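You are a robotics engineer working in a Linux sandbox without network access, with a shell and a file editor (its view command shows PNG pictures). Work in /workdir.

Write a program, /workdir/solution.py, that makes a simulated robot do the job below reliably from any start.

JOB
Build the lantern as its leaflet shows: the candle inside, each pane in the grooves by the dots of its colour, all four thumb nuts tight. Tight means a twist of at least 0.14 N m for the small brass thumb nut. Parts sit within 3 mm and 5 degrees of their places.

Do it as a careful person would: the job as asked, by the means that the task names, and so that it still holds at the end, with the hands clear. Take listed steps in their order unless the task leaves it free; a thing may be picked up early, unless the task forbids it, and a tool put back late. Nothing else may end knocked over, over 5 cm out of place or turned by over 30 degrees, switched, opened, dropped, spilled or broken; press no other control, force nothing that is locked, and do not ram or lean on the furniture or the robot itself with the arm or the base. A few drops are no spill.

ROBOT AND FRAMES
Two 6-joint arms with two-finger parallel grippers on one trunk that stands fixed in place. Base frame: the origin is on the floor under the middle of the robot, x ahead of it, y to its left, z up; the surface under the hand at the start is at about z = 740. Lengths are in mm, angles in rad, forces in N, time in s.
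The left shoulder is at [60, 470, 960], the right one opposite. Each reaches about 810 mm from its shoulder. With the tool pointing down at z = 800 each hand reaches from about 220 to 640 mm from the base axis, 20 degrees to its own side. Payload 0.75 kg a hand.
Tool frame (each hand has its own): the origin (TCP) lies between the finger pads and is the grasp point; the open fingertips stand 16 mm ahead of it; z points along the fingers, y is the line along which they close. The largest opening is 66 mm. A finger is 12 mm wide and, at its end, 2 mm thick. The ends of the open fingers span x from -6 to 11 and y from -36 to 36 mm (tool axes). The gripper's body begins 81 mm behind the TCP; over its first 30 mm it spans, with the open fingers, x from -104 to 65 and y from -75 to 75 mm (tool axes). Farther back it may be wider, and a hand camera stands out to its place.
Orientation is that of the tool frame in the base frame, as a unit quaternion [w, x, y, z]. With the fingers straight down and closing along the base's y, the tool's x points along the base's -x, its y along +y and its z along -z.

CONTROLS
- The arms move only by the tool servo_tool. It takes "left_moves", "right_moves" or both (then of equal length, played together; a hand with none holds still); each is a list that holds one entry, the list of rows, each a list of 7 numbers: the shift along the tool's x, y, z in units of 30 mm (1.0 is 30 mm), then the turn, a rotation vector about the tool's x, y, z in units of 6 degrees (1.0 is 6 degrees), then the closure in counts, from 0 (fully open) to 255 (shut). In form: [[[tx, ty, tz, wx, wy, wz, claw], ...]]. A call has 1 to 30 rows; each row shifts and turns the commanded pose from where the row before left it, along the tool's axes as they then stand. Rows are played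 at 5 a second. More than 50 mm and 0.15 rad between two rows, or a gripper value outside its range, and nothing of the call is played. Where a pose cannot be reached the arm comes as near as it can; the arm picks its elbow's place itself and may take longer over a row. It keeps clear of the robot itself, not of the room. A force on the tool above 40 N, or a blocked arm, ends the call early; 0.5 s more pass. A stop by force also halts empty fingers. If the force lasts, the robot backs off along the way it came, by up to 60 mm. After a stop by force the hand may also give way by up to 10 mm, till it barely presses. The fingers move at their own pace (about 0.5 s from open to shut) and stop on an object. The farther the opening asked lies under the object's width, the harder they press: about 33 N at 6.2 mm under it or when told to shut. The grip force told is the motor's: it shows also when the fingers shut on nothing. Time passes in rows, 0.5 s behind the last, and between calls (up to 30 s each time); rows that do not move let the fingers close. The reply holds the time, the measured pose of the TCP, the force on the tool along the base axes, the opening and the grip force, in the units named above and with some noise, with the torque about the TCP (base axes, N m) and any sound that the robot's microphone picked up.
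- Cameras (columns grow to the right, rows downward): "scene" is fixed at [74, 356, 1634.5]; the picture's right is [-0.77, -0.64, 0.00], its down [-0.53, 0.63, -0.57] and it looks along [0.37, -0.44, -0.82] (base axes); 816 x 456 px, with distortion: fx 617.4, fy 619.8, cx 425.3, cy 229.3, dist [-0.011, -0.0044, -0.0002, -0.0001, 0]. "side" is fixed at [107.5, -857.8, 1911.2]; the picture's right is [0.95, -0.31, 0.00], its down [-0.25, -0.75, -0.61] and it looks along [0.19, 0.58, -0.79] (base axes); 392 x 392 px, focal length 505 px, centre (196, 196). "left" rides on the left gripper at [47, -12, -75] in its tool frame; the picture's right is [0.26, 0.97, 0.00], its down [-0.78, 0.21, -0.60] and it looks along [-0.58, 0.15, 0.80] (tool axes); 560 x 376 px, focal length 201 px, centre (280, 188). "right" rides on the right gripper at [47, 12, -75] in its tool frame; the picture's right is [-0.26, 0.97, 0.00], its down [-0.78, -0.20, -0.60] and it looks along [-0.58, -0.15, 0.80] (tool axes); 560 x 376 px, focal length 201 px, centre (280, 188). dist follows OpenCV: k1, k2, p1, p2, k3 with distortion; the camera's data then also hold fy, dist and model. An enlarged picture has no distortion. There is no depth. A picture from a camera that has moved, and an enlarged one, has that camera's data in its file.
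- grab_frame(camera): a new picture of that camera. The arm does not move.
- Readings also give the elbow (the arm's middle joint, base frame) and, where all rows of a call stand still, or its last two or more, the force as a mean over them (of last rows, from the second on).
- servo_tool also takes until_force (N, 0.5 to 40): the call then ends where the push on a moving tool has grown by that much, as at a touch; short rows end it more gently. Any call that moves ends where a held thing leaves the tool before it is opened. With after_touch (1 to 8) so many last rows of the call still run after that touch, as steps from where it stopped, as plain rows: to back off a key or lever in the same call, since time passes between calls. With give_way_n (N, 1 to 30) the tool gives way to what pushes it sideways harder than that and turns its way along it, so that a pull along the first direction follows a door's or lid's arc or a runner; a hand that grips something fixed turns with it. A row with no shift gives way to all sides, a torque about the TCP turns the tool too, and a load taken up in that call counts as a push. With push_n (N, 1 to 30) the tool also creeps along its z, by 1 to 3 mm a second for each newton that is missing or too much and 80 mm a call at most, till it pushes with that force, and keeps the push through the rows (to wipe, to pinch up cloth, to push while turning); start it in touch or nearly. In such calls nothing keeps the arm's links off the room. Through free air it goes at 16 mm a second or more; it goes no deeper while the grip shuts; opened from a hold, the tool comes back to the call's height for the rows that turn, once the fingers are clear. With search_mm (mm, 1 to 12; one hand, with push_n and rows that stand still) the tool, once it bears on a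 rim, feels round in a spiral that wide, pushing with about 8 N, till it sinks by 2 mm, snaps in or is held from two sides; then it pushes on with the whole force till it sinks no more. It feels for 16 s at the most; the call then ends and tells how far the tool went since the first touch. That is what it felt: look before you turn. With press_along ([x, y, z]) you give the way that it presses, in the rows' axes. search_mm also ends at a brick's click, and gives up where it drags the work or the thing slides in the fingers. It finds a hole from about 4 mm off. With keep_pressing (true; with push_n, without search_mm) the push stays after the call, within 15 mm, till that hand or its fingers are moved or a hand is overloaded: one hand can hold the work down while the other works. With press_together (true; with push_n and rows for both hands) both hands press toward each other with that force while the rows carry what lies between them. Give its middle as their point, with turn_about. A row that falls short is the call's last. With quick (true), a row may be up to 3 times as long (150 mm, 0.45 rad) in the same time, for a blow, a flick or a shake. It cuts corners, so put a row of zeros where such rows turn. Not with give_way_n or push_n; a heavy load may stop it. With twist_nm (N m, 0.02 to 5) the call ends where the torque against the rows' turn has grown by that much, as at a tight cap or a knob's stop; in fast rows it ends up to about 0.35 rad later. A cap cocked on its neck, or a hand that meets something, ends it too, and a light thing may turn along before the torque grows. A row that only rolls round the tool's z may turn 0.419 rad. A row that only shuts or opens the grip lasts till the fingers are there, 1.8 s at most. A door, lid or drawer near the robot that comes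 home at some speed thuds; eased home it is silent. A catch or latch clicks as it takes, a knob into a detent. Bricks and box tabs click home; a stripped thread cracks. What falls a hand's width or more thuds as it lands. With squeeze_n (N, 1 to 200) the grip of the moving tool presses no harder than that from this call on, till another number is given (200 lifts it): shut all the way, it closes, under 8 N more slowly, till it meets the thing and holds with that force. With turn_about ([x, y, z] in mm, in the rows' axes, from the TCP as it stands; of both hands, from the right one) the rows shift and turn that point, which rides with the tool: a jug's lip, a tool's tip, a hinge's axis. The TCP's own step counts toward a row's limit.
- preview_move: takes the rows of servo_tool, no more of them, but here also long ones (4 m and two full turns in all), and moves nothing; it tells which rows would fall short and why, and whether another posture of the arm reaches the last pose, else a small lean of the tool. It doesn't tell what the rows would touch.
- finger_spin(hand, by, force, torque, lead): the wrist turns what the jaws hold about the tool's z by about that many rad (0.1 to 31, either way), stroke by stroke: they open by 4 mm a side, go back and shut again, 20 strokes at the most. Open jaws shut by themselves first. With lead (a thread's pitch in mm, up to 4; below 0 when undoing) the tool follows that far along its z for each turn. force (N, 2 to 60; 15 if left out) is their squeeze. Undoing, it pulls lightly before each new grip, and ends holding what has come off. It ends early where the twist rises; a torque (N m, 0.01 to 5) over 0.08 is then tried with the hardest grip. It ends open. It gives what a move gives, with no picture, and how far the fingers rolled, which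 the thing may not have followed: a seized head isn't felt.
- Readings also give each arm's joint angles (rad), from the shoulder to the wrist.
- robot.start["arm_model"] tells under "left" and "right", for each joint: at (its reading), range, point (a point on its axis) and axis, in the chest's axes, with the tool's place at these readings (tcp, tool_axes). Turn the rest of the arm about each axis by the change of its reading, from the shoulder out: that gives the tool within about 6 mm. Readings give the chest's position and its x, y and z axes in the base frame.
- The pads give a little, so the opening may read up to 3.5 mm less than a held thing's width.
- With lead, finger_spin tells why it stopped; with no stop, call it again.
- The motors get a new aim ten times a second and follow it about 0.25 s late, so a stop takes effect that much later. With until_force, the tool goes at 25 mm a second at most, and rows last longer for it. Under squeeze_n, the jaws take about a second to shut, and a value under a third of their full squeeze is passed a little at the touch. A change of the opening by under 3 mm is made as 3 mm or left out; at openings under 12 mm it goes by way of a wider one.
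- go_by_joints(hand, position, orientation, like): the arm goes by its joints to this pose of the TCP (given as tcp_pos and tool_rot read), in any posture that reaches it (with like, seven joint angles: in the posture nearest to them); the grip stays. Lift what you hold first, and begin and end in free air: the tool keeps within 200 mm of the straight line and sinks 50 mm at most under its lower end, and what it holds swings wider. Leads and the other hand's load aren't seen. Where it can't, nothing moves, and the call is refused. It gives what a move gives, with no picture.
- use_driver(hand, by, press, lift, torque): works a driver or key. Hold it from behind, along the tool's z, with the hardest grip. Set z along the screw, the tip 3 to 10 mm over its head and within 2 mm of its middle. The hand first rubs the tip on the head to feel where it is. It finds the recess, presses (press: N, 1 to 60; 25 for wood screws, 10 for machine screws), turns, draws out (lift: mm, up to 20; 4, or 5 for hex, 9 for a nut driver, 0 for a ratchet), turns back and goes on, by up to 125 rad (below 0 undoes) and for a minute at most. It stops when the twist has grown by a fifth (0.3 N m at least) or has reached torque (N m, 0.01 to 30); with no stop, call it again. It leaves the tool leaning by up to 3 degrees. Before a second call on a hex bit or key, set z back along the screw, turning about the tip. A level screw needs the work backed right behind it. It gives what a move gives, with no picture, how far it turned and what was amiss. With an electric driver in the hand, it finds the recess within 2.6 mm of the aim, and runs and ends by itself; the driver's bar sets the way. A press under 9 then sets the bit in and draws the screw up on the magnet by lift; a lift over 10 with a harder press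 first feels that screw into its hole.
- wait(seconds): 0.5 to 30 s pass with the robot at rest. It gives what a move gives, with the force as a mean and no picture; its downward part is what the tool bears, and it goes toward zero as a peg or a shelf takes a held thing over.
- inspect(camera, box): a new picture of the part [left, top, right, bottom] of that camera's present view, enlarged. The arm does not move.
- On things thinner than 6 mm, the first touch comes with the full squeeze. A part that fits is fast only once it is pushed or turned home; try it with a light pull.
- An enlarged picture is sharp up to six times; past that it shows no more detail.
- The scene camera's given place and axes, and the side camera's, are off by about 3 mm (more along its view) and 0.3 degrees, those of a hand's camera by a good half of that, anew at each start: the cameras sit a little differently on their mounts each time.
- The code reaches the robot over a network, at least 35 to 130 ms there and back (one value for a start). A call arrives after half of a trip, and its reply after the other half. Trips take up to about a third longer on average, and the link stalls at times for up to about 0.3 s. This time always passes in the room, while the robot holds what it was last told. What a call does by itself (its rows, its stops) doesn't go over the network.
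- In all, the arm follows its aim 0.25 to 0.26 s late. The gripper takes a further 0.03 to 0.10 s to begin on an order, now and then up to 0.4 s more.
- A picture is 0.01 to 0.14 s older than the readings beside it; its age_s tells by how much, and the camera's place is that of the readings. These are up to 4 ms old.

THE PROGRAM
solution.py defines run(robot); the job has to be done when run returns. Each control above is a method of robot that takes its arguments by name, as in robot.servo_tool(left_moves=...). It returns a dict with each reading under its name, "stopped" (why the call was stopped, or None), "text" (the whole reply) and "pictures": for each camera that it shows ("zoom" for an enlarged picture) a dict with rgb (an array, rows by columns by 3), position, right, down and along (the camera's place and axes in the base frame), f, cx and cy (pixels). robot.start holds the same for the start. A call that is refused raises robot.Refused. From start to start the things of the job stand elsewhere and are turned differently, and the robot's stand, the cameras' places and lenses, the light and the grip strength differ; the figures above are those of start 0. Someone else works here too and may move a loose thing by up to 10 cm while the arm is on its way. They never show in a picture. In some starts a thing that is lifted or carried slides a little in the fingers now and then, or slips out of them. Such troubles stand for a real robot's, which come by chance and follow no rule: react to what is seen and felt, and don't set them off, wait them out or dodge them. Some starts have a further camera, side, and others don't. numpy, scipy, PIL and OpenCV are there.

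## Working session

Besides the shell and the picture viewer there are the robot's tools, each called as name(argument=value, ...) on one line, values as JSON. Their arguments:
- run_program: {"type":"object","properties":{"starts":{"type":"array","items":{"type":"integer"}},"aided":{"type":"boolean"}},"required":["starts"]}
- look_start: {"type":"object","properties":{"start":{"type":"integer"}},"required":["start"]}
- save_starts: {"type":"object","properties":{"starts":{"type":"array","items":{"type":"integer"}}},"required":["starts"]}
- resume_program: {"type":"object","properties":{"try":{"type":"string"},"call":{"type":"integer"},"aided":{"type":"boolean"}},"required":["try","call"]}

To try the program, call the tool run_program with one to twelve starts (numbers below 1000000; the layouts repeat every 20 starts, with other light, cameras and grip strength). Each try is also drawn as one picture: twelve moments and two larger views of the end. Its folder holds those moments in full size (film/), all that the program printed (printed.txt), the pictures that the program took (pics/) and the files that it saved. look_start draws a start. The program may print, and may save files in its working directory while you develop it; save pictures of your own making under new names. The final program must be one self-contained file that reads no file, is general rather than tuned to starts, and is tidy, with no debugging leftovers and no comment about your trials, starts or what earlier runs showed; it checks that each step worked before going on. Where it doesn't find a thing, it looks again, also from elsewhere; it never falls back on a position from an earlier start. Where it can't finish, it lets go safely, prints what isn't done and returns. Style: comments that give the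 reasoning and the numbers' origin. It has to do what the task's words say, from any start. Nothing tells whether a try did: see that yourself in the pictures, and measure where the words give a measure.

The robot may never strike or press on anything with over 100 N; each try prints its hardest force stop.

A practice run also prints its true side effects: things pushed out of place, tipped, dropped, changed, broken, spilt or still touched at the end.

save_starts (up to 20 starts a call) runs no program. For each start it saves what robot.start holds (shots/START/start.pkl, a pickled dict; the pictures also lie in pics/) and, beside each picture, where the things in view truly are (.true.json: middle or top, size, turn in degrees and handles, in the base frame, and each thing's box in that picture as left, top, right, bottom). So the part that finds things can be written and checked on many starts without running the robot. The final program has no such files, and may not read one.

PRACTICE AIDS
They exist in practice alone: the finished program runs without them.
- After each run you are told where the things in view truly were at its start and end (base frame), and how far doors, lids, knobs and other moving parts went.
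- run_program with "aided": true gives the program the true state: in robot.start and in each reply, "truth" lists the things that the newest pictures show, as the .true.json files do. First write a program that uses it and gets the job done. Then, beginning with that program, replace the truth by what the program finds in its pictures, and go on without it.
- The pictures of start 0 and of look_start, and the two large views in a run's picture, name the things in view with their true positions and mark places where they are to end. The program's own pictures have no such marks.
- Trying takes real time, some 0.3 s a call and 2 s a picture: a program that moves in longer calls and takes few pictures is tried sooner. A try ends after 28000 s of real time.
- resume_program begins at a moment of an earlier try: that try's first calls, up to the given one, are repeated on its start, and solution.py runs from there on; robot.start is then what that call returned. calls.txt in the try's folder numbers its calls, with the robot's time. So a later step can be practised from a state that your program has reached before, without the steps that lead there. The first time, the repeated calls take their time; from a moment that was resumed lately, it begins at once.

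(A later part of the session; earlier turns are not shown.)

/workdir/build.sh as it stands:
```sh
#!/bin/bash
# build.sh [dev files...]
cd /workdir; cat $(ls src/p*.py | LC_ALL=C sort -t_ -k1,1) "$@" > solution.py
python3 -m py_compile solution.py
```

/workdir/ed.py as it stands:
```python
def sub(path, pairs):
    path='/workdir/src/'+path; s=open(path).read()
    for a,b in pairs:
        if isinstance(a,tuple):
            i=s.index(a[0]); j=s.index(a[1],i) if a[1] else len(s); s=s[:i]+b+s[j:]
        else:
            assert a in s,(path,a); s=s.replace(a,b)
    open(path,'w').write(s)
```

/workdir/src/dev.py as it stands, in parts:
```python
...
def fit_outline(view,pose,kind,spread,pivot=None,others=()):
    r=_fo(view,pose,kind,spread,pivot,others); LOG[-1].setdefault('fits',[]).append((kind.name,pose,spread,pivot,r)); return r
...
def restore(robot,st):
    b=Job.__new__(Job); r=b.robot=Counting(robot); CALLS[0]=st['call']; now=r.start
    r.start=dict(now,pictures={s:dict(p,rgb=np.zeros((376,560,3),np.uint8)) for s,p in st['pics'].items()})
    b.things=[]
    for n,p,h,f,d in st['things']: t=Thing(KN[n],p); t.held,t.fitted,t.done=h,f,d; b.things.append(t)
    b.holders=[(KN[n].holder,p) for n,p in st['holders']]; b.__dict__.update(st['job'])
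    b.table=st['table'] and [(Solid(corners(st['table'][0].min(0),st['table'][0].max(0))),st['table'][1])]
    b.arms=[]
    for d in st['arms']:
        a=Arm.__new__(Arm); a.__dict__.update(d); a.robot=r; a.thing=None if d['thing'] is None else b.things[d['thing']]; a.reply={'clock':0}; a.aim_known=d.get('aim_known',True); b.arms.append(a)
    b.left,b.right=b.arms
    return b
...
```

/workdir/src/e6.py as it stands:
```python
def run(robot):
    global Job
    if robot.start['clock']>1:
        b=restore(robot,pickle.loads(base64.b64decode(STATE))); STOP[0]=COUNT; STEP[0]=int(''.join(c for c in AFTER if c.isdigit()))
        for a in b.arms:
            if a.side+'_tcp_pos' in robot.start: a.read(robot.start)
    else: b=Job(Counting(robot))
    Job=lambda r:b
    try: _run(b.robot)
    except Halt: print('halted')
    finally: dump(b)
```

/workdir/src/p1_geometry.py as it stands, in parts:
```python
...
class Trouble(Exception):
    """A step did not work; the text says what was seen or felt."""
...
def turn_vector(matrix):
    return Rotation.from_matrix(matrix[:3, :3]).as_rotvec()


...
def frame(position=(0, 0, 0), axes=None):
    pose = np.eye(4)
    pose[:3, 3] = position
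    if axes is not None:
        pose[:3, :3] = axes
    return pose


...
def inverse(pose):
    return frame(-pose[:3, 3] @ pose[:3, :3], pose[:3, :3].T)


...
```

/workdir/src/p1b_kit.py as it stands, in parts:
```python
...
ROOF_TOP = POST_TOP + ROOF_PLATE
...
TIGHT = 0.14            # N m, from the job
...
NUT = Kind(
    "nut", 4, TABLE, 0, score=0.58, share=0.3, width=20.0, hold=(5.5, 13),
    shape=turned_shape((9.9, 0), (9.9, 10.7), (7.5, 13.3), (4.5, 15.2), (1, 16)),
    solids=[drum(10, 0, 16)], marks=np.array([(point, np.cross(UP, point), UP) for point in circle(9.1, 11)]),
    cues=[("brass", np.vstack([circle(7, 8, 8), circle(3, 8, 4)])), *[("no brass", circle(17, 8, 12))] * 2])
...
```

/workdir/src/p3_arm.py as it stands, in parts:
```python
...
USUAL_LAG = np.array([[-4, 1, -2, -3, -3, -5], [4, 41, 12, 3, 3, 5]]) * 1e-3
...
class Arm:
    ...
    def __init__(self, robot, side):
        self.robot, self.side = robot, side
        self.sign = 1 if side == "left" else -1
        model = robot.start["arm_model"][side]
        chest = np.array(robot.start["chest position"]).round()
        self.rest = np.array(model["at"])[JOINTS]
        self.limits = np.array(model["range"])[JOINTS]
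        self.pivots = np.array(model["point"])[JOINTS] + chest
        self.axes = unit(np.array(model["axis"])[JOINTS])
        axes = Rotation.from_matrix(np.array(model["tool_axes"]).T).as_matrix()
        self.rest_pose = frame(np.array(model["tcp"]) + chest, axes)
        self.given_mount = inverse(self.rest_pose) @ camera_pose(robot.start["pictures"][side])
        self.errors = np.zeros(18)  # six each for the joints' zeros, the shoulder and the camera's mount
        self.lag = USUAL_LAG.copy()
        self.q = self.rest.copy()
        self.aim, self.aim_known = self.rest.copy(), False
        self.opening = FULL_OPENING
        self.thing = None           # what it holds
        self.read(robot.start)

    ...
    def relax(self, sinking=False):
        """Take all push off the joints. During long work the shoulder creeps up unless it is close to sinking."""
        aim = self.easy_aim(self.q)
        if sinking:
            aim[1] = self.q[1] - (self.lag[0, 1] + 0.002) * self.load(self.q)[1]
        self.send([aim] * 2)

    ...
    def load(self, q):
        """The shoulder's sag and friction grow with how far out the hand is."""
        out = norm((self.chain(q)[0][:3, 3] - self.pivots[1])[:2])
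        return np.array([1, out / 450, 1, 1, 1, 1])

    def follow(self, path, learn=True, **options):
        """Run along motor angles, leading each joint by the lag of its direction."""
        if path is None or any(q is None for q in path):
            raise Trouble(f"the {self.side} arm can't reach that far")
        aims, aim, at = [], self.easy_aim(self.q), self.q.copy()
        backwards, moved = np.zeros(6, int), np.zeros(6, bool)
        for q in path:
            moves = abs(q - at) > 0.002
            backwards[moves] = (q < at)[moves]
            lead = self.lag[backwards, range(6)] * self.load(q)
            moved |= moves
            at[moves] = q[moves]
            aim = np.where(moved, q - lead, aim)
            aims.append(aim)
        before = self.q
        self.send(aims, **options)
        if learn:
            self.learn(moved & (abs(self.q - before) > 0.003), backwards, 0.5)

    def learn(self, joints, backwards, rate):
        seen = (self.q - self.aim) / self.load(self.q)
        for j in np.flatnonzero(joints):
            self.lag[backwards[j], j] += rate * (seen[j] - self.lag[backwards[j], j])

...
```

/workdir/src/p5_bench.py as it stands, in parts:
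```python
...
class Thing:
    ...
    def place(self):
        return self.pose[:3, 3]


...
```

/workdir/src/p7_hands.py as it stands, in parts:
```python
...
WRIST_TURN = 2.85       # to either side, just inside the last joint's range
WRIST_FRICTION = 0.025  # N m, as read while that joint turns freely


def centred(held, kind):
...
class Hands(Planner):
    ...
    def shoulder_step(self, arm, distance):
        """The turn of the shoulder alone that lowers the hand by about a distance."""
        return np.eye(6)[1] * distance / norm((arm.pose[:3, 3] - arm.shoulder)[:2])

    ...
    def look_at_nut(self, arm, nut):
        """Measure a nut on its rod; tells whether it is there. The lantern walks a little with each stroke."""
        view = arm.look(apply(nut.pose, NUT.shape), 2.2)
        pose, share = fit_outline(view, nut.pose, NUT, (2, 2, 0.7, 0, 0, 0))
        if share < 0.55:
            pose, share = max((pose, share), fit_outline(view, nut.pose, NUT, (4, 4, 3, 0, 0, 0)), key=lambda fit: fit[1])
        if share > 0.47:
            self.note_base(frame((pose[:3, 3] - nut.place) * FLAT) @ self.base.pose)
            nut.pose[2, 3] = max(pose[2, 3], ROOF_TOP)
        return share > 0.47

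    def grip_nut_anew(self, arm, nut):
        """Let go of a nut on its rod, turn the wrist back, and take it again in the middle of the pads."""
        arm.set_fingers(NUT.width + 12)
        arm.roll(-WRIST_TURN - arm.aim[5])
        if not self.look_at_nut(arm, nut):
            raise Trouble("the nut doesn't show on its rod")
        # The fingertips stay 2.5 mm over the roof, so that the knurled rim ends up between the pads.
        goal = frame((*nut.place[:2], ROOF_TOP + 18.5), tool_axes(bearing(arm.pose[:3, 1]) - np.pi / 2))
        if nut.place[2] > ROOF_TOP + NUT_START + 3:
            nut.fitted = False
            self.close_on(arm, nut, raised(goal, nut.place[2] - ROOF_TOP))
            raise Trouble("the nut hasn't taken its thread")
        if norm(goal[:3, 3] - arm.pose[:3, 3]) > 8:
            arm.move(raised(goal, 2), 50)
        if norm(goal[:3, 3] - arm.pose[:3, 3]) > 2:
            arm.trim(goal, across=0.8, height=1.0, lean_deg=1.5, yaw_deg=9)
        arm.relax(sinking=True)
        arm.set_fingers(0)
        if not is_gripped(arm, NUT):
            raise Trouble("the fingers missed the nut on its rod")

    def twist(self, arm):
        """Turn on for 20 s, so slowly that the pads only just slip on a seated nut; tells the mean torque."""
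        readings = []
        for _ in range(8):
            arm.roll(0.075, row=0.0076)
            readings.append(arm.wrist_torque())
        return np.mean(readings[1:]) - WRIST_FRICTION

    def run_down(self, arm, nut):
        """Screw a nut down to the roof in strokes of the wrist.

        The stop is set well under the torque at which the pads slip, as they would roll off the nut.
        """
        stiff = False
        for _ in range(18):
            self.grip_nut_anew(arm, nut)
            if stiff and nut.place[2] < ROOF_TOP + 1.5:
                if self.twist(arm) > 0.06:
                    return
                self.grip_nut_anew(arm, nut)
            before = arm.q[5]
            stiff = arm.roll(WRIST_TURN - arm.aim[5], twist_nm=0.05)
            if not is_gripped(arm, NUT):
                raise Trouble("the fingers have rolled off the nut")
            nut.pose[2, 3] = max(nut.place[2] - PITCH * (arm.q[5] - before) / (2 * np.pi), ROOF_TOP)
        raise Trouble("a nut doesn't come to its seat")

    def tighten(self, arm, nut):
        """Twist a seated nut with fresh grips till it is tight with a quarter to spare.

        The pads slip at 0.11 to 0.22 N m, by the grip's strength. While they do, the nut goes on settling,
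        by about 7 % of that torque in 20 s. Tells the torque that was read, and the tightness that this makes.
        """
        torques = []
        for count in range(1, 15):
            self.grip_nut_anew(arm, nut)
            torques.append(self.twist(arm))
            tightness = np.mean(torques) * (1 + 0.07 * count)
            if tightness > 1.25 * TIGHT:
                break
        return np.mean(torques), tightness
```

```bash
cd /workdir && python3 - <<'E'
from ed import sub
sub('p3_arm.py',[("        self.lag = USUAL_LAG.copy()\n","        self.lag, self.far_lag = USUAL_LAG.copy(), USUAL_LAG.copy()\n"),
("""            raise Trouble(f"the {self.side} arm can't reach that far")
""","""            raise Trouble(f"the {self.side} arm can't reach that far")
        # What small steps on one spot teach is up to 15 mm off elsewhere, so long moves keep their own lags.
        far = abs(np.array(path) - self.q)[:, :3].max() > 0.25
        if far:
            self.lag = self.far_lag.copy()
"""),
("""            self.learn(moved & (abs(self.q - before) > 0.003), backwards, 0.5)
""","""            self.learn(moved & (abs(self.q - before) > 0.003), backwards, 0.5)
        if far:
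            self.far_lag = self.lag.copy()
""")])
sub('p7_hands.py',[(("        pose, share = fit_outline(view, nut.pose, NUT, (2, 2, 0.7","        if share > 0.47:"),
"""        # Its dark side hardly shows against the roof, so a poor fit is tried again, narrower and wider.
        pose, share = nut.pose, 0
        for spread in ((2, 2, 0.7), (0.8, 0.8, 0.5), (4, 4, 3)):
            if share < 0.55:
                pose, share = max((pose, share), fit_outline(view, nut.pose, NUT, (*spread, 0, 0, 0)),
                                  key=lambda fit: fit[1])
"""),
("""        # The fingertips stay 2.5 mm over the roof, so that the knurled rim ends up between the pads.
        goal = frame((*nut.place[:2], ROOF_TOP + 18.5)""","""        # The fingertips stay 3 mm over the roof, so that they don't rub and the knurled rim ends up between the pads.
        goal = frame((*nut.place[:2], ROOF_TOP + 19)"""),
("if self.twist(arm) > 0.06:","if self.twist(arm) > SEATED:"),
("WRIST_FRICTION = 0.025  # N m, as read while that joint turns freely\n","WRIST_FRICTION = 0.025  # N m, as read while that joint turns freely\nSEATED = 0.06           # N m: a running nut takes about 0.02, and the weakest grip slips at 0.1\n"),
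(("    def tighten(self, arm, nut):",None),'''    def twist_with_roof_down(self, arm, nut):
        """Help weak fingers: while their tips press the roof down with about 12 N, the nut turns 10 to 25 degrees on."""
        self.grip_nut_anew(arm, nut)
        arm.follow([arm.q + self.shoulder_step(arm, depth) for depth in (4, 9, 14, 14)], learn=False)
        self.twist(arm)
        arm.relax()

    def tighten(self, arm, nut):
        """Twist a seated nut with fresh grips till it is tight with a quarter to spare.

        The pads slip at 0.1 to 0.24 N m, by the grip's strength. While they do, the nut goes on settling,
        by about 7 % of that torque in 20 s. Tells the torque that was read, and the tightness that this makes.
        """
        torques = []
        for count in range(1, 15):
            if count == 3:
                self.twist_with_roof_down(arm, nut)
            self.grip_nut_anew(arm, nut)
            torques.append(self.twist(arm))
            torque = np.mean(torques)
            tightness = torque * (1 + 0.07 * count)
            if count > 1 and (tightness > 1.25 * TIGHT or torque < SEATED):
                break
        return torque, tightness
''')])
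sub('dev.py',[("a.aim_known=d.get('aim_known',True);","a.aim_known=d.get('aim_known',True); a.far_lag=d.get('far_lag',USUAL_LAG.copy());")])
E
./build.sh src/dev.py src/e6.py; cat > t4.py <<'E'
from rs import *
import glob,re
S={'left':[],'right':[]}
for f in sorted(glob.glob('runs/036_*')+glob.glob('runs/027_*')):
    L=pickle.load(open(f+'/log.pkl','rb'))['log']
    for i,l in enumerate(L):
        F=l.get('fits')
        if F and 'pane' in F[0][0] and F[0][2][1]==.4:
            best=max(F,key=lambda x:x[-1][1]); side='left' if l['mount'][1,3]<0 else 'right'
            d=inverse(F[0][3])@best[-1][0]@inverse(F[0][1])@F[0][3]
            S[side].append((F[0][-1][1],best[-1][1],np.degrees(turn_vector(d)[1]),d[0,3],d[2,3],f[5:],i))
for s,A in S.items():
    print(s,len(A)); print(np.percentile([a[:5] for a in A],[0,2,5,25,50,95,98,100],axis=0).T)
    for a in sorted(A)[:8]: print('  ',np.round(a[:5],2),a[5:])
E
python3 t4.py
```

```text
left 179
[[  0.44   0.56   0.7    0.82   0.88   0.98   0.99   0.99]
 [  0.57   0.64   0.75   0.83   0.88   0.98   0.99   0.99]
 [-18.64  -6.4   -3.21  -0.8    0.06   3.     5.19  11.94]
 [ -9.08  -6.68  -4.64  -1.06   0.02   2.84   4.05  14.7 ]
 [ -7.    -3.35  -2.56  -0.41   0.24   2.38   2.97  13.2 ]]
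   [  0.44   0.59 -16.81  14.7   -0.17] ('027_start56', 121)
   [ 0.53  0.59 -1.02 -1.96  2.7 ] ('027_start53', 131)
   [ 0.55  0.62  2.07 -4.14 13.2 ] ('027_start56', 123)
   [  0.55   0.57 -18.64  13.56   5.11] ('027_start56', 120)
   [ 0.56  0.67 -6.91  9.33 -5.33] ('036_start65', 146)
   [ 0.62  0.68 -7.45  4.04 -7.  ] ('036_start65', 109)
   [ 0.66  0.66  0.83  0.1  -0.67] ('027_start52', 155)
   [ 0.68  0.77  2.37 -2.4   1.54] ('036_start60', 135)
right 353
[[  0.52   0.7    0.73   0.81   0.86   0.94   0.95   0.96]
 [  0.64   0.71   0.75   0.82   0.86   0.94   0.95   0.96]
 [ -3.54  -2.09  -1.61  -0.15   0.01   1.37   2.5   12.91]
 [-12.05  -3.01  -1.05  -0.04   0.02   1.04   1.72   3.14]
 [ -6.06  -2.3   -1.39  -0.2    0.12   3.03   4.14  17.42]]
   [ 0.52  0.71 12.91 -4.76 13.35] ('036_start67', 129)
   [ 0.59  0.64  0.57 -0.44  0.16] ('027_start59', 151)
   [  0.6    0.86   6.26 -12.05  -0.51] ('036_start65', 112)
   [ 0.65  0.65 -0.46  0.54  0.31] ('027_start59', 153)
   [0.67 0.72 0.13 0.3  0.76] ('036_start60', 154)
   [ 0.67  0.71 -0.4   0.25  3.91] ('036_start74', 150)
   [ 0.69  0.74  0.07 -0.01 -0.26] ('027_start59', 155)
   [ 0.7   0.7  -0.7   0.76  2.22] ('027_start51', 144)
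```

```bash
cd /workdir && wc -l src/*.py && ls runs | tail -20
```

```text
   105 src/dev.py
    38 src/e1.py
    47 src/e10.py
    17 src/e11.py
    31 src/e2.py
    14 src/e3.py
    60 src/e4.py
     8 src/e5.py
    11 src/e6.py
    56 src/e7.py
    31 src/e8.py
    46 src/e9.py
   148 src/p1_geometry.py
   152 src/p1b_kit.py
   270 src/p2_view.py
   337 src/p3_arm.py
   120 src/p4_calibrate.py
   261 src/p5_bench.py
   238 src/p6_plan.py
   460 src/p7_hands.py
   285 src/p8_job.py
     4 src/state.py
    74 src/v0.py
    80 src/x0.py
  2893 total
030_start52
031_start52
032_start52
033_start52
034_start52
035_start52
036_start60
036_start61
036_start62
036_start63
036_start64
036_start65
036_start66
036_start67
036_start68
036_start69
036_start73
036_start74
037_start62
038_start62
```

```bash
cd /workdir && cat src/p7_hands.py
```

```text
# ----------------------------------------------------------------------------
# Handling: taking, carrying, handing over and setting in
# ----------------------------------------------------------------------------

# The pads fix a part sideways; along them it may shift and swing.
PLAY_IN_HAND = np.array([2.5, 0.4, 2.5, 0.012, 0.05, 0.012])
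# Every part has a lead-in of 1.3 mm or more, so these aims leave no gap between them.
SIDE_AIMS = 1.2 * np.array([(0, 0, 0), (0, 1, 0), (0, -1, 0), (1, 0, 0), (-1, 0, 0), (0, 0, 0)])
WRIST_TURN = 2.85       # to either side, just inside the last joint's range
WRIST_FRICTION = 0.025  # N m, as read while that joint turns freely
SEATED = 0.06           # N m: a running nut takes about 0.02, and the weakest grip slips at 0.1


def centred(held, kind):
    """A pose in the tool's frame, with the part in the middle between the pads and square to them."""
    grip = apply(held, UP * kind.hold[0])
    face = held[:3, np.argmax(abs(held[1, :2]))]
    square = turn(np.cross(face * np.sign(face[1]), (0, 1, 0)) * (kind is not ROOF))    # its knob is round
    return frame(grip * (1, 0, 1), square) @ frame(-grip) @ held


def is_gripped(arm, kind):
    """The pads give by up to 3.5 mm, and by about 1 mm on a pane."""
    return max(kind.width - 4, 0.8) < arm.width < kind.width + 2


class Hands(Planner):
    # --- looking ---

    def note_base(self, pose):
        """The base has been seen at this pose; what is fitted to it goes along."""
        before, self.base.pose = self.base.pose, upright(*pose[:2, 3], BASE_TOP, yaw_of(pose))
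        for thing in self.things:
            if thing.fitted:
                thing.pose = self.base.pose @ inverse(before) @ thing.pose

    def look_at_base(self, arm):
        """Measure the base anew. Returns its pose just as this camera sees it, the arm's errors included."""
        view = arm.look(apply(self.base.pose, RODS * 1.4), 1.15)
        pose, count = fit_dots_near(view, self.base.pose, BASE_DOTS)
        if count < 18:
            raise Trouble("the base's dots don't show")
        self.note_base(pose)
        return pose

    def look_at_roof(self, arm):
        """The same by the dots of the fitted roof, which hides the base from above."""
        view = arm.look(apply(self.roof.pose, RODS * 1.1), 1.15)
        pose, count = fit_dots_near(view, self.roof.pose, ROOF_DOTS)
        if count < 10:
            raise Trouble("the roof's dots don't show")
        base = pose @ inverse(self.roof.pose) @ self.base.pose
        self.note_base(base)
        return base

    def visit_base(self, arm):
        """Measure the base from over a corner, where two rows of its dots show even with the panes in."""
        heading = 0.45 + wrapped(yaw_of(self.base.pose) + np.pi / 4 - 0.45, np.pi / 2)
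        self.lookout(arm, self.base.place + UP * 40, 1050, heading, back=150)
        if not self.roof.fitted:
            self.look_at_base(arm)
            return
        # The roof has a millimetre of play on the rods, so the two are measured apart.
        roof = self.look_at_roof(arm) @ inverse(self.base.pose) @ self.roof.pose
        self.look_at_base(arm)
        self.roof.pose = upright(*roof[:2, 3], ROOF_TOP, yaw_of(roof))
        if abs(roof[2, 3] - ROOF_TOP) > 2.5:
            raise Trouble("the roof doesn't lie on the posts")

    def search_base(self, arm):
        """Look from above for a base that isn't where it was; a fitted roof stands in for it."""
        top = self.roof if self.roof.fitted else self.base
        self.lookout(arm, top.place)
        guess = spot(top.kind, arm.look(), top.place, 150)[0][1]
        view = arm.look(apply(guess, RODS * 1.4), 1.4)
        if top is self.base:
            guess = settle_on_rows(view, spot(BASE, view, guess[:3, 3], 20)[0][1])
        yaw = yaw_of(top.pose) + wrapped(yaw_of(guess) - yaw_of(top.pose), top.kind.period)
        pose, count = fit_dots_near(view, upright(*guess[:2, 3], top.place[2], yaw), top.kind.dots)
        if count < 0.2 * len(top.kind.dots):
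            raise Trouble("the base isn't to be seen")
        self.note_base(pose @ inverse(top.pose) @ self.base.pose)

    def look_at_load(self, arm):
        """Measure how the part sits in the fingers."""
        thing, kind = arm.thing, arm.thing.kind
        if not is_gripped(arm, kind):
            raise Trouble(f"the {kind.name} has slipped out of the {arm.side} hand")
        # A tilted hand's camera may look down the axis of a round part, and then can't tell how deep it sits.
        if not kind.period and thing.held[2, 2] > -0.99:
            return
        view = arm.look(apply(arm.pose @ thing.held, kind.shape), 1.85 if kind is NUT else 1.25)
        guess = view.tool @ centred(thing.held, kind)
        if kind.dots is not None:
            pose, count = fit_dots(view, guess, kind.dots)
            if count >= 10:
                thing.held = inverse(view.tool) @ pose
                return
        # The outline of a squat, round part says too little of its lean.
        play = PLAY_IN_HAND * ([1, 1, 1, 1, 1, 1] if kind.period else [1, 1, 1, 0.02, 0.02, 0])
        # While the outline fits badly, the search is widened along the pads, and then a tall part is
        # tried swung about them. A nut would have dropped out by then. A wider search must fit clearly better.
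        searches = [(slack, 0, 0.8) for slack in (1, 2.5, 5)[:1 if kind is NUT else 3]]
        searches += [(2, swing, 0.68) for swing in (0.3, -0.3, 0.6, -0.6, 0.9, -0.9) if kind.holder]
        best, best_share, pads = None, 0.42, backed(view.tool, -kind.hold[1])
        for slack, swing, good_enough in searches:
            if best_share < good_enough:
                swung = nudged(pads, (0, 0, 0, 0, swing, 0)) @ inverse(pads) @ guess
                pose, share = fit_outline(view, swung, kind, play * (slack, 1, slack, 1, slack, 1), pads)
                if share > best_share + 0.05:
                    best, best_share = pose, share
        if best is None:
            raise Trouble(f"the {kind.name} doesn't show in the {arm.side} hand")
        thing.held = inverse(view.tool) @ best

    def look_at_offer(self, pane, grip):
        """Measure with the right hand's camera where the left hand holds a pane."""
        guess = self.left.pose @ pane.held
        view = self.right.look(apply(guess, pane.kind.shape), 1.3)
        pane.pose, share = fit_outline(view, guess, pane.kind, (2, 2, 1, 0.008, 0.008, 0.015),
                                       guess @ grip, gripper_at(self.left.pose, self.left.width))
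        if share < 0.4:
            raise Trouble(f"the right hand doesn't see the {pane.kind.name} held out to it")

    def shows_in_place(self, arm, thing):
        """Whether a part just set in stands there. The outline tells for a dark post, else the colour of the top."""
        kind = thing.kind
        view = arm.look(apply(thing.pose, kind.shape), 1.2)
        if kind is POST:
            return fit_outline(view, thing.pose, kind, (0.7, 0.7, 2.5, 0, 0, 0), others=self.obstacles([thing]))[1] > 0.4
        colour, points = kind.cues[0][0], apply(thing.pose, kind.cues[0][1])
        columns, rows = view.project(points[view.sees(points)]).round().astype(int).T
        return cv2.dilate(colour_map(view.rgb, colour), np.ones((9, 9)))[rows, columns].mean() > 0.5

    # --- taking and putting down ---

    def close_on(self, arm, thing, tool):
        """From a pose behind the grip, go in and shut the fingers."""
        kind = thing.kind
        # The hand lines up first, so that no fingertip comes down on the part.
        in_line = tool @ frame(apply(inverse(tool), arm.pose[:3, 3]) * (1, 0, 1))
        arm.trim(in_line, UP * 16, across=2, height=5, lean_deg=2.5, yaw_deg=4, tries=5)
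        arm.move(backed(tool, 2), 70)
        if apply(inverse(tool), arm.pose[:3, 3])[2] < -10:
            self.let_go(arm, kind)
            raise Trouble(f"the {arm.side} hand was held up on its way to the {kind.name}")
        arm.trim(tool, UP * kind.hold[1], across=1.2, height=1.0, lean_deg=1.0, yaw_deg=1.2 if kind.holder else 9)
        arm.set_fingers(0)
        if not is_gripped(arm, kind):
            width = arm.width
            self.let_go(arm, kind)
            raise Trouble(f"the fingers shut to {width:.0f} mm on the {kind.name}")
        if not kind.period:     # a round part takes its turn from the tool
            thing.pose = upright(*thing.place, bearing(tool[:3, 1]) - np.pi / 2)
        thing.held = centred(inverse(arm.pose) @ thing.pose, kind)
        arm.thing = thing

    def let_go(self, arm, kind, back=None):
        arm.thing = None
        arm.set_fingers(max(kind.width, arm.width) + 2 * FINGER_ROOM)
        self.rise(arm, back or hover_distance(kind), arm.pose[:3, 2])

    def rise(self, arm, distance, against=-UP):
        """Draw straight back; inwards or less far where the arm is too short for that."""
        paths = (arm.column(arm.pose, -share * distance * against, np.sign(arm.q[4]), 18) for share in (1, 0.8, 0.6))
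        path = next(filter(None, paths), None)
        arm.follow(path and path + path[-1:])
        if not arm.aim_known:
            arm.go_by_joints(arm.q)

    def take(self, arm, thing, ways, bend=1):
        """Pick up a standing part with one of the given holds."""
        kind = thing.kind
        self.use(arm)
        arm.set_fingers(kind.width + 2 * FINGER_ROOM)
        for _ in range(3):
            tool = next(grips(arm, kind, thing.pose, ways, self.obstacles([thing]), bend), None)
            if tool is None:
                raise Trouble(f"the {arm.side} hand has no clear grip on the {kind.name}")
            on_part = inverse(thing.pose) @ tool
            self.travel(arm, backed(tool, hover_distance(kind)), bend)
            if self.look_again(arm, thing) < 3:
                break
        self.close_on(arm, thing, thing.pose @ on_part)
        self.rise(arm, 40)
        self.look_at_load(arm)

    def height_over(self, arm, seated):
        return (arm.pose @ arm.thing.held)[2, 3] - seated[2, 3]

    def stand_on(self, arm, seated):
        """Lower the held part in small steps till the arm stays behind: something bears it then.

        A step is 6 mrad at the shoulder, which makes the push 7 to 20 N. While the motors show less, a
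        joint may merely stick, and two more steps are tried. Weak fingers slide down the part instead,
        so the hand goes 6 mm past the seat at most. Tells how high the part stands.
        """
        step = 0.006 * norm((arm.pose[:3, 3] - arm.shoulder)[:2])
        sent = height = self.height_over(arm, seated)
        while height > -6 and height - sent < (1.3 if arm.reply[arm.side + "_ft_force"][2] > 7 else 3.3) * step:
            sent -= step
            arm.move(raised(seated, sent) @ inverse(arm.thing.held), learn=False)
            height = self.height_over(arm, seated)
        arm.relax()
        return height

    def put_down(self, arm, spots):
        """Stand the held part on the first of the spots that the hand gets to; tells whether there was one."""
        thing, bend, obstacles = arm.thing, np.sign(arm.q[4]), self.obstacles()
        tools = (tool for spot in spots for tool in grips(arm, thing.kind, spot, [inverse(thing.held)], obstacles, bend))
        tool = next(tools, None)
        if tool is None:
            return False
        level = (tool @ thing.held)[2, 3]
        self.travel(arm, raised(tool, 20), bend)
        self.look_at_load(arm)
        pose = tool @ thing.held
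        pose = upright(*pose[:2, 3], level, yaw_of(pose))
        arm.move(raised(pose, 2) @ inverse(thing.held), 40)
        self.stand_on(arm, pose)
        thing.pose, thing.held = pose, None
        self.let_go(arm, thing.kind)
        self.look_again(arm, thing)
        return True

    def set_aside(self, arm):
        """Put the held part on the table: back where it stood there, or on a free spot."""
        thing = arm.thing
        spots = self.free_spots(thing.kind, self.obstacles())
        self.use(arm)
        return self.put_down(arm, spots if thing.kind.holder or thing.place[2] > BASE_TOP else [thing.pose, *spots])

    def ferry(self, thing, plan):
        if plan is None:
            raise Trouble(f"the {thing.kind.name} can't be carried to a free spot")
        arm, way, spot = plan
        self.take(arm, thing, [way])
        # The part sits a little otherwise in the fingers than planned, so the spot gives a little too.
        if not self.put_down(arm, [spot, *(frame(shift) @ spot for radius in (4, 8) for shift in circle(radius, 0, 8))]):
            raise Trouble(f"the {thing.kind.name}'s new spot is out of reach")

    def hand_over(self, pane):
        """The right hand takes a pane by its top edge from the left one, which holds it by a side."""
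        left, right, kind = self.left, self.right, pane.kind
        self.use(left)
        for _ in range(3):      # a pane that has swung on the way needs a new plan
            planned, (giver, hover, grip) = pane.held, self.plan_hand_over(pane)
            self.travel(left, giver, -1)
            self.look_at_load(left)
            if norm(turn_vector(inverse(planned) @ pane.held)) < 0.07:
                break
        right.set_fingers(kind.width + 2 * FINGER_ROOM)
        self.travel(right, left.pose @ pane.held @ hover)
        self.look_at_offer(pane, grip)
        self.close_on(right, pane, pane.pose @ grip)
        self.let_go(left, kind, PARTING)
        self.look_at_load(right)

    # --- the base ---

    def tow(self, rod, poses):
        """Slide the base along the given poses by a rod, unless it isn't at the first of them any more."""
        arm, tools = self.right, self.tow_grip(rod, poses)
        self.visit_base(arm)
        if not tools or norm(self.base.place - poses[0][:3, 3]) > 3:
            return
        arm.set_fingers(BASE.width + 2 * FINGER_ROOM + 6)
        self.travel(arm, backed(tools[0], 45))
        arm.move(tools[0], 60)
        arm.trim(tools[0], across=2, height=3, lean_deg=2, yaw_deg=9)
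        arm.set_fingers(0)
        if not is_gripped(arm, BASE):
            raise Trouble("the fingers missed the base's rod")
        arm.follow([arm.angles_for(tool, 1, FULL_STRETCH) for tool in tools[1:] + tools[-1:]], learn=False)
        arm.relax()
        self.note_base(frame((arm.pose - tools[-2])[:3, 3]) @ poses[-1])
        self.let_go(arm, BASE, 45)
        self.search_base(arm)

    # --- setting in ---

    def easiest(self, arm, places, entry):
        """Of poses in the base's frame that are all right for the held part, the one that suits the arm best.

        places has each with a cost of its own, in radians of the wrist's turn.
        """
        thing, options = arm.thing, []
        for place, cost in places:
            tool = self.base.pose @ place @ inverse(thing.held)
            path = [arm.angles_for(raised(tool, height), 1, FULL_STRETCH) for height in (entry + 10, entry / 2, 0)]
            if is_smooth(path) and abs(path[0][5]) < WRIST_TURN:
                gap = clearance(gripper_at(tool, thing.kind.width + 2 * FINGER_ROOM), self.obstacles())
                options.append((cost + abs(path[0][5]) + 2 * abs(path[0][3]) + max(12 - gap, 0), place))
        if not options:
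            raise Trouble(f"the {thing.kind.name}'s place is out of reach")
        return min(options, key=lambda option: option[0])[1]

    def shoulder_step(self, arm, distance):
        """The turn of the shoulder alone that lowers the hand by about a distance."""
        return np.eye(6)[1] * distance / norm((arm.pose[:3, 3] - arm.shoulder)[:2])

    def aim(self, arm, place, entry, locate, looks=4, **tolerances):
        """Hold the part just over its entry, such that the shoulder alone takes it in.

        Joints that aren't moved stay put by their friction, so that last bit
        of the way is exact. Returns the part's seated pose as the camera sees it.
        """
        thing = arm.thing
        for turn_number in range(looks):
            seated = locate(arm) @ place
            self.look_at_load(arm)
            tip = thing.held[:3, 3]
            q = arm.angles_for(raised(seated, entry) @ inverse(thing.held), 1, FULL_STRETCH + 1)
            if q is None:
                raise Trouble(f"the {thing.kind.name}'s place is out of reach")
            goal, before = arm.pose_at(q - self.shoulder_step(arm, 6)), arm.q
            if norm(goal[:3, 3] - arm.pose[:3, 3]) > 8:
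                arm.move(raised(goal, 2), 50)
            if arm.trim(goal, tip, **tolerances) and norm(arm.q - before) < 0.02 + 0.02 * turn_number:
                break
        return seated

    def enter(self, arm, places, entry, locate, floor=0.0, **tolerances):
        """Bring the held part over its place and start it in, no lower than the floor.

        entry is its height where it meets the lead-in; locate measures the base's pose.
        Returns the place that was chosen, and the part's seated pose.
        """
        # A pane first has to pass between the rods, with 3.5 mm to each, so it is lined up over them.
        thing = arm.thing
        top = ROD_TOP - 3 - BASE_TOP if thing.kind in PANES.values() else entry
        place = self.easiest(arm, places, top)
        self.use(arm)
        self.travel(arm, raised(self.base.pose @ place, top + 15) @ inverse(thing.held))
        if top > entry:
            self.aim(arm, place, top, locate, 1, across=1.2, height=2, lean_deg=1.5, yaw_deg=1.5)
        for shift in SIDE_AIMS:
            seated = self.aim(arm, place @ frame(shift), entry, locate, **tolerances) @ frame(-shift)
            step = self.shoulder_step(arm, self.height_over(arm, seated) - max(entry - 9.5, floor - 2))
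            arm.follow([arm.q + step * share for share in (0.1, 0.4, 0.7, 1, 1)], learn=False)
            inside, wrist = max(entry - 5, floor + 1.5), arm.aim[5]
            if thing.kind is NUT:       # turned under that push it slides down the rod's point and takes the thread
                arm.roll(min(0.8, 3 - wrist))
            if self.height_over(arm, seated) < inside:
                return place, seated
            self.rise(arm, 14)
            if thing.kind is NUT:
                arm.roll(wrist - arm.aim[5])
        raise Trouble(f"the {thing.kind.name} won't go in")

    def set_in(self, arm, places, entry, locate, **tolerances):
        """Lower the held part into the lantern till it stands, and let go."""
        thing = arm.thing
        place, seated = self.enter(arm, places, entry, locate, **tolerances)
        home = seated @ inverse(thing.held)
        if entry > 30:
            arm.move(raised(home, 12), 55, learn=False)
            arm.trim(raised(home, 12), across=1.5, height=4, lean_deg=1.2, yaw_deg=1.5, tries=4)
        if self.height_over(arm, seated) > 3:
            arm.move(raised(home, 1), 30, learn=False)
        # The camera sees a held pane almost along its height, and so knows that only within 4 mm.
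        height = self.stand_on(arm, seated)
        if height > (6.5 if thing.kind in PANES.values() else 2.2):
            raise Trouble(f"the {thing.kind.name} stands {height:.0f} mm too high")
        thing.pose, thing.held = self.base.pose @ place, None
        thing.fitted = thing.done = True
        self.let_go(arm, thing.kind)
        # The roof is measured on the next visit.
        if thing.kind is not ROOF and not self.shows_in_place(arm, thing):
            self.lose(thing, thing.place)
            raise Trouble(f"the {thing.kind.name} doesn't stand in its place")

    # --- the nuts ---

    def look_at_nut(self, arm, nut):
        """Measure a nut on its rod; tells whether it is there. The lantern walks a little with each stroke."""
        view = arm.look(apply(nut.pose, NUT.shape), 2.2)
        # Its dark side hardly shows against the roof, so a poor fit is tried again, narrower and wider.
        pose, share = nut.pose, 0
        for spread in ((2, 2, 0.7), (0.8, 0.8, 0.5), (4, 4, 3)):
            if share < 0.55:
                pose, share = max((pose, share), fit_outline(view, nut.pose, NUT, (*spread, 0, 0, 0)),
                                  key=lambda fit: fit[1])
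        if share > 0.47:
            self.note_base(frame((pose[:3, 3] - nut.place) * FLAT) @ self.base.pose)
            nut.pose[2, 3] = max(pose[2, 3], ROOF_TOP)
        return share > 0.47

    def grip_nut_anew(self, arm, nut):
        """Let go of a nut on its rod, turn the wrist back, and take it again in the middle of the pads."""
        arm.set_fingers(NUT.width + 12)
        arm.roll(-WRIST_TURN - arm.aim[5])
        if not self.look_at_nut(arm, nut):
            raise Trouble("the nut doesn't show on its rod")
        # The fingertips stay 3 mm over the roof, so that they don't rub and the knurled rim ends up between the pads.
        goal = frame((*nut.place[:2], ROOF_TOP + 19), tool_axes(bearing(arm.pose[:3, 1]) - np.pi / 2))
        if nut.place[2] > ROOF_TOP + NUT_START + 3:
            nut.fitted = False
            self.close_on(arm, nut, raised(goal, nut.place[2] - ROOF_TOP))
            raise Trouble("the nut hasn't taken its thread")
        if norm(goal[:3, 3] - arm.pose[:3, 3]) > 8:
            arm.move(raised(goal, 2), 50)
        if norm(goal[:3, 3] - arm.pose[:3, 3]) > 2:
            arm.trim(goal, across=0.8, height=1.0, lean_deg=1.5, yaw_deg=9)
        arm.relax(sinking=True)
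        arm.set_fingers(0)
        if not is_gripped(arm, NUT):
            raise Trouble("the fingers missed the nut on its rod")

    def twist(self, arm):
        """Turn on for 20 s, so slowly that the pads only just slip on a seated nut; tells the mean torque."""
        readings = []
        for _ in range(8):
            arm.roll(0.075, row=0.0076)
            readings.append(arm.wrist_torque())
        return np.mean(readings[1:]) - WRIST_FRICTION

    def run_down(self, arm, nut):
        """Screw a nut down to the roof in strokes of the wrist.

        The stop is set well under the torque at which the pads slip, as they would roll off the nut.
        """
        stiff = False
        for _ in range(18):
            self.grip_nut_anew(arm, nut)
            if stiff and nut.place[2] < ROOF_TOP + 1.5:
                if self.twist(arm) > SEATED:
                    return
                self.grip_nut_anew(arm, nut)
            before = arm.q[5]
            stiff = arm.roll(WRIST_TURN - arm.aim[5], twist_nm=0.05)
            if not is_gripped(arm, NUT):
                raise Trouble("the fingers have rolled off the nut")
            nut.pose[2, 3] = max(nut.place[2] - PITCH * (arm.q[5] - before) / (2 * np.pi), ROOF_TOP)
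        raise Trouble("a nut doesn't come to its seat")

    def twist_with_roof_down(self, arm, nut):
        """Help weak fingers: while their tips press the roof down with about 12 N, the nut turns 10 to 25 degrees on."""
        self.grip_nut_anew(arm, nut)
        arm.follow([arm.q + self.shoulder_step(arm, depth) for depth in (4, 9, 14, 14)], learn=False)
        self.twist(arm)
        arm.relax()

    def tighten(self, arm, nut):
        """Twist a seated nut with fresh grips till it is tight with a quarter to spare.

        The pads slip at 0.1 to 0.24 N m, by the grip's strength. While they do, the nut goes on settling,
        by about 7 % of that torque in 20 s. Tells the torque that was read, and the tightness that this makes.
        """
        torques = []
        for count in range(1, 15):
            if count == 3:
                self.twist_with_roof_down(arm, nut)
            self.grip_nut_anew(arm, nut)
            torques.append(self.twist(arm))
            torque = np.mean(torques)
            tightness = torque * (1 + 0.07 * count)
            if count > 1 and (tightness > 1.25 * TIGHT or torque < SEATED):
                break
        return torque, tightness
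```

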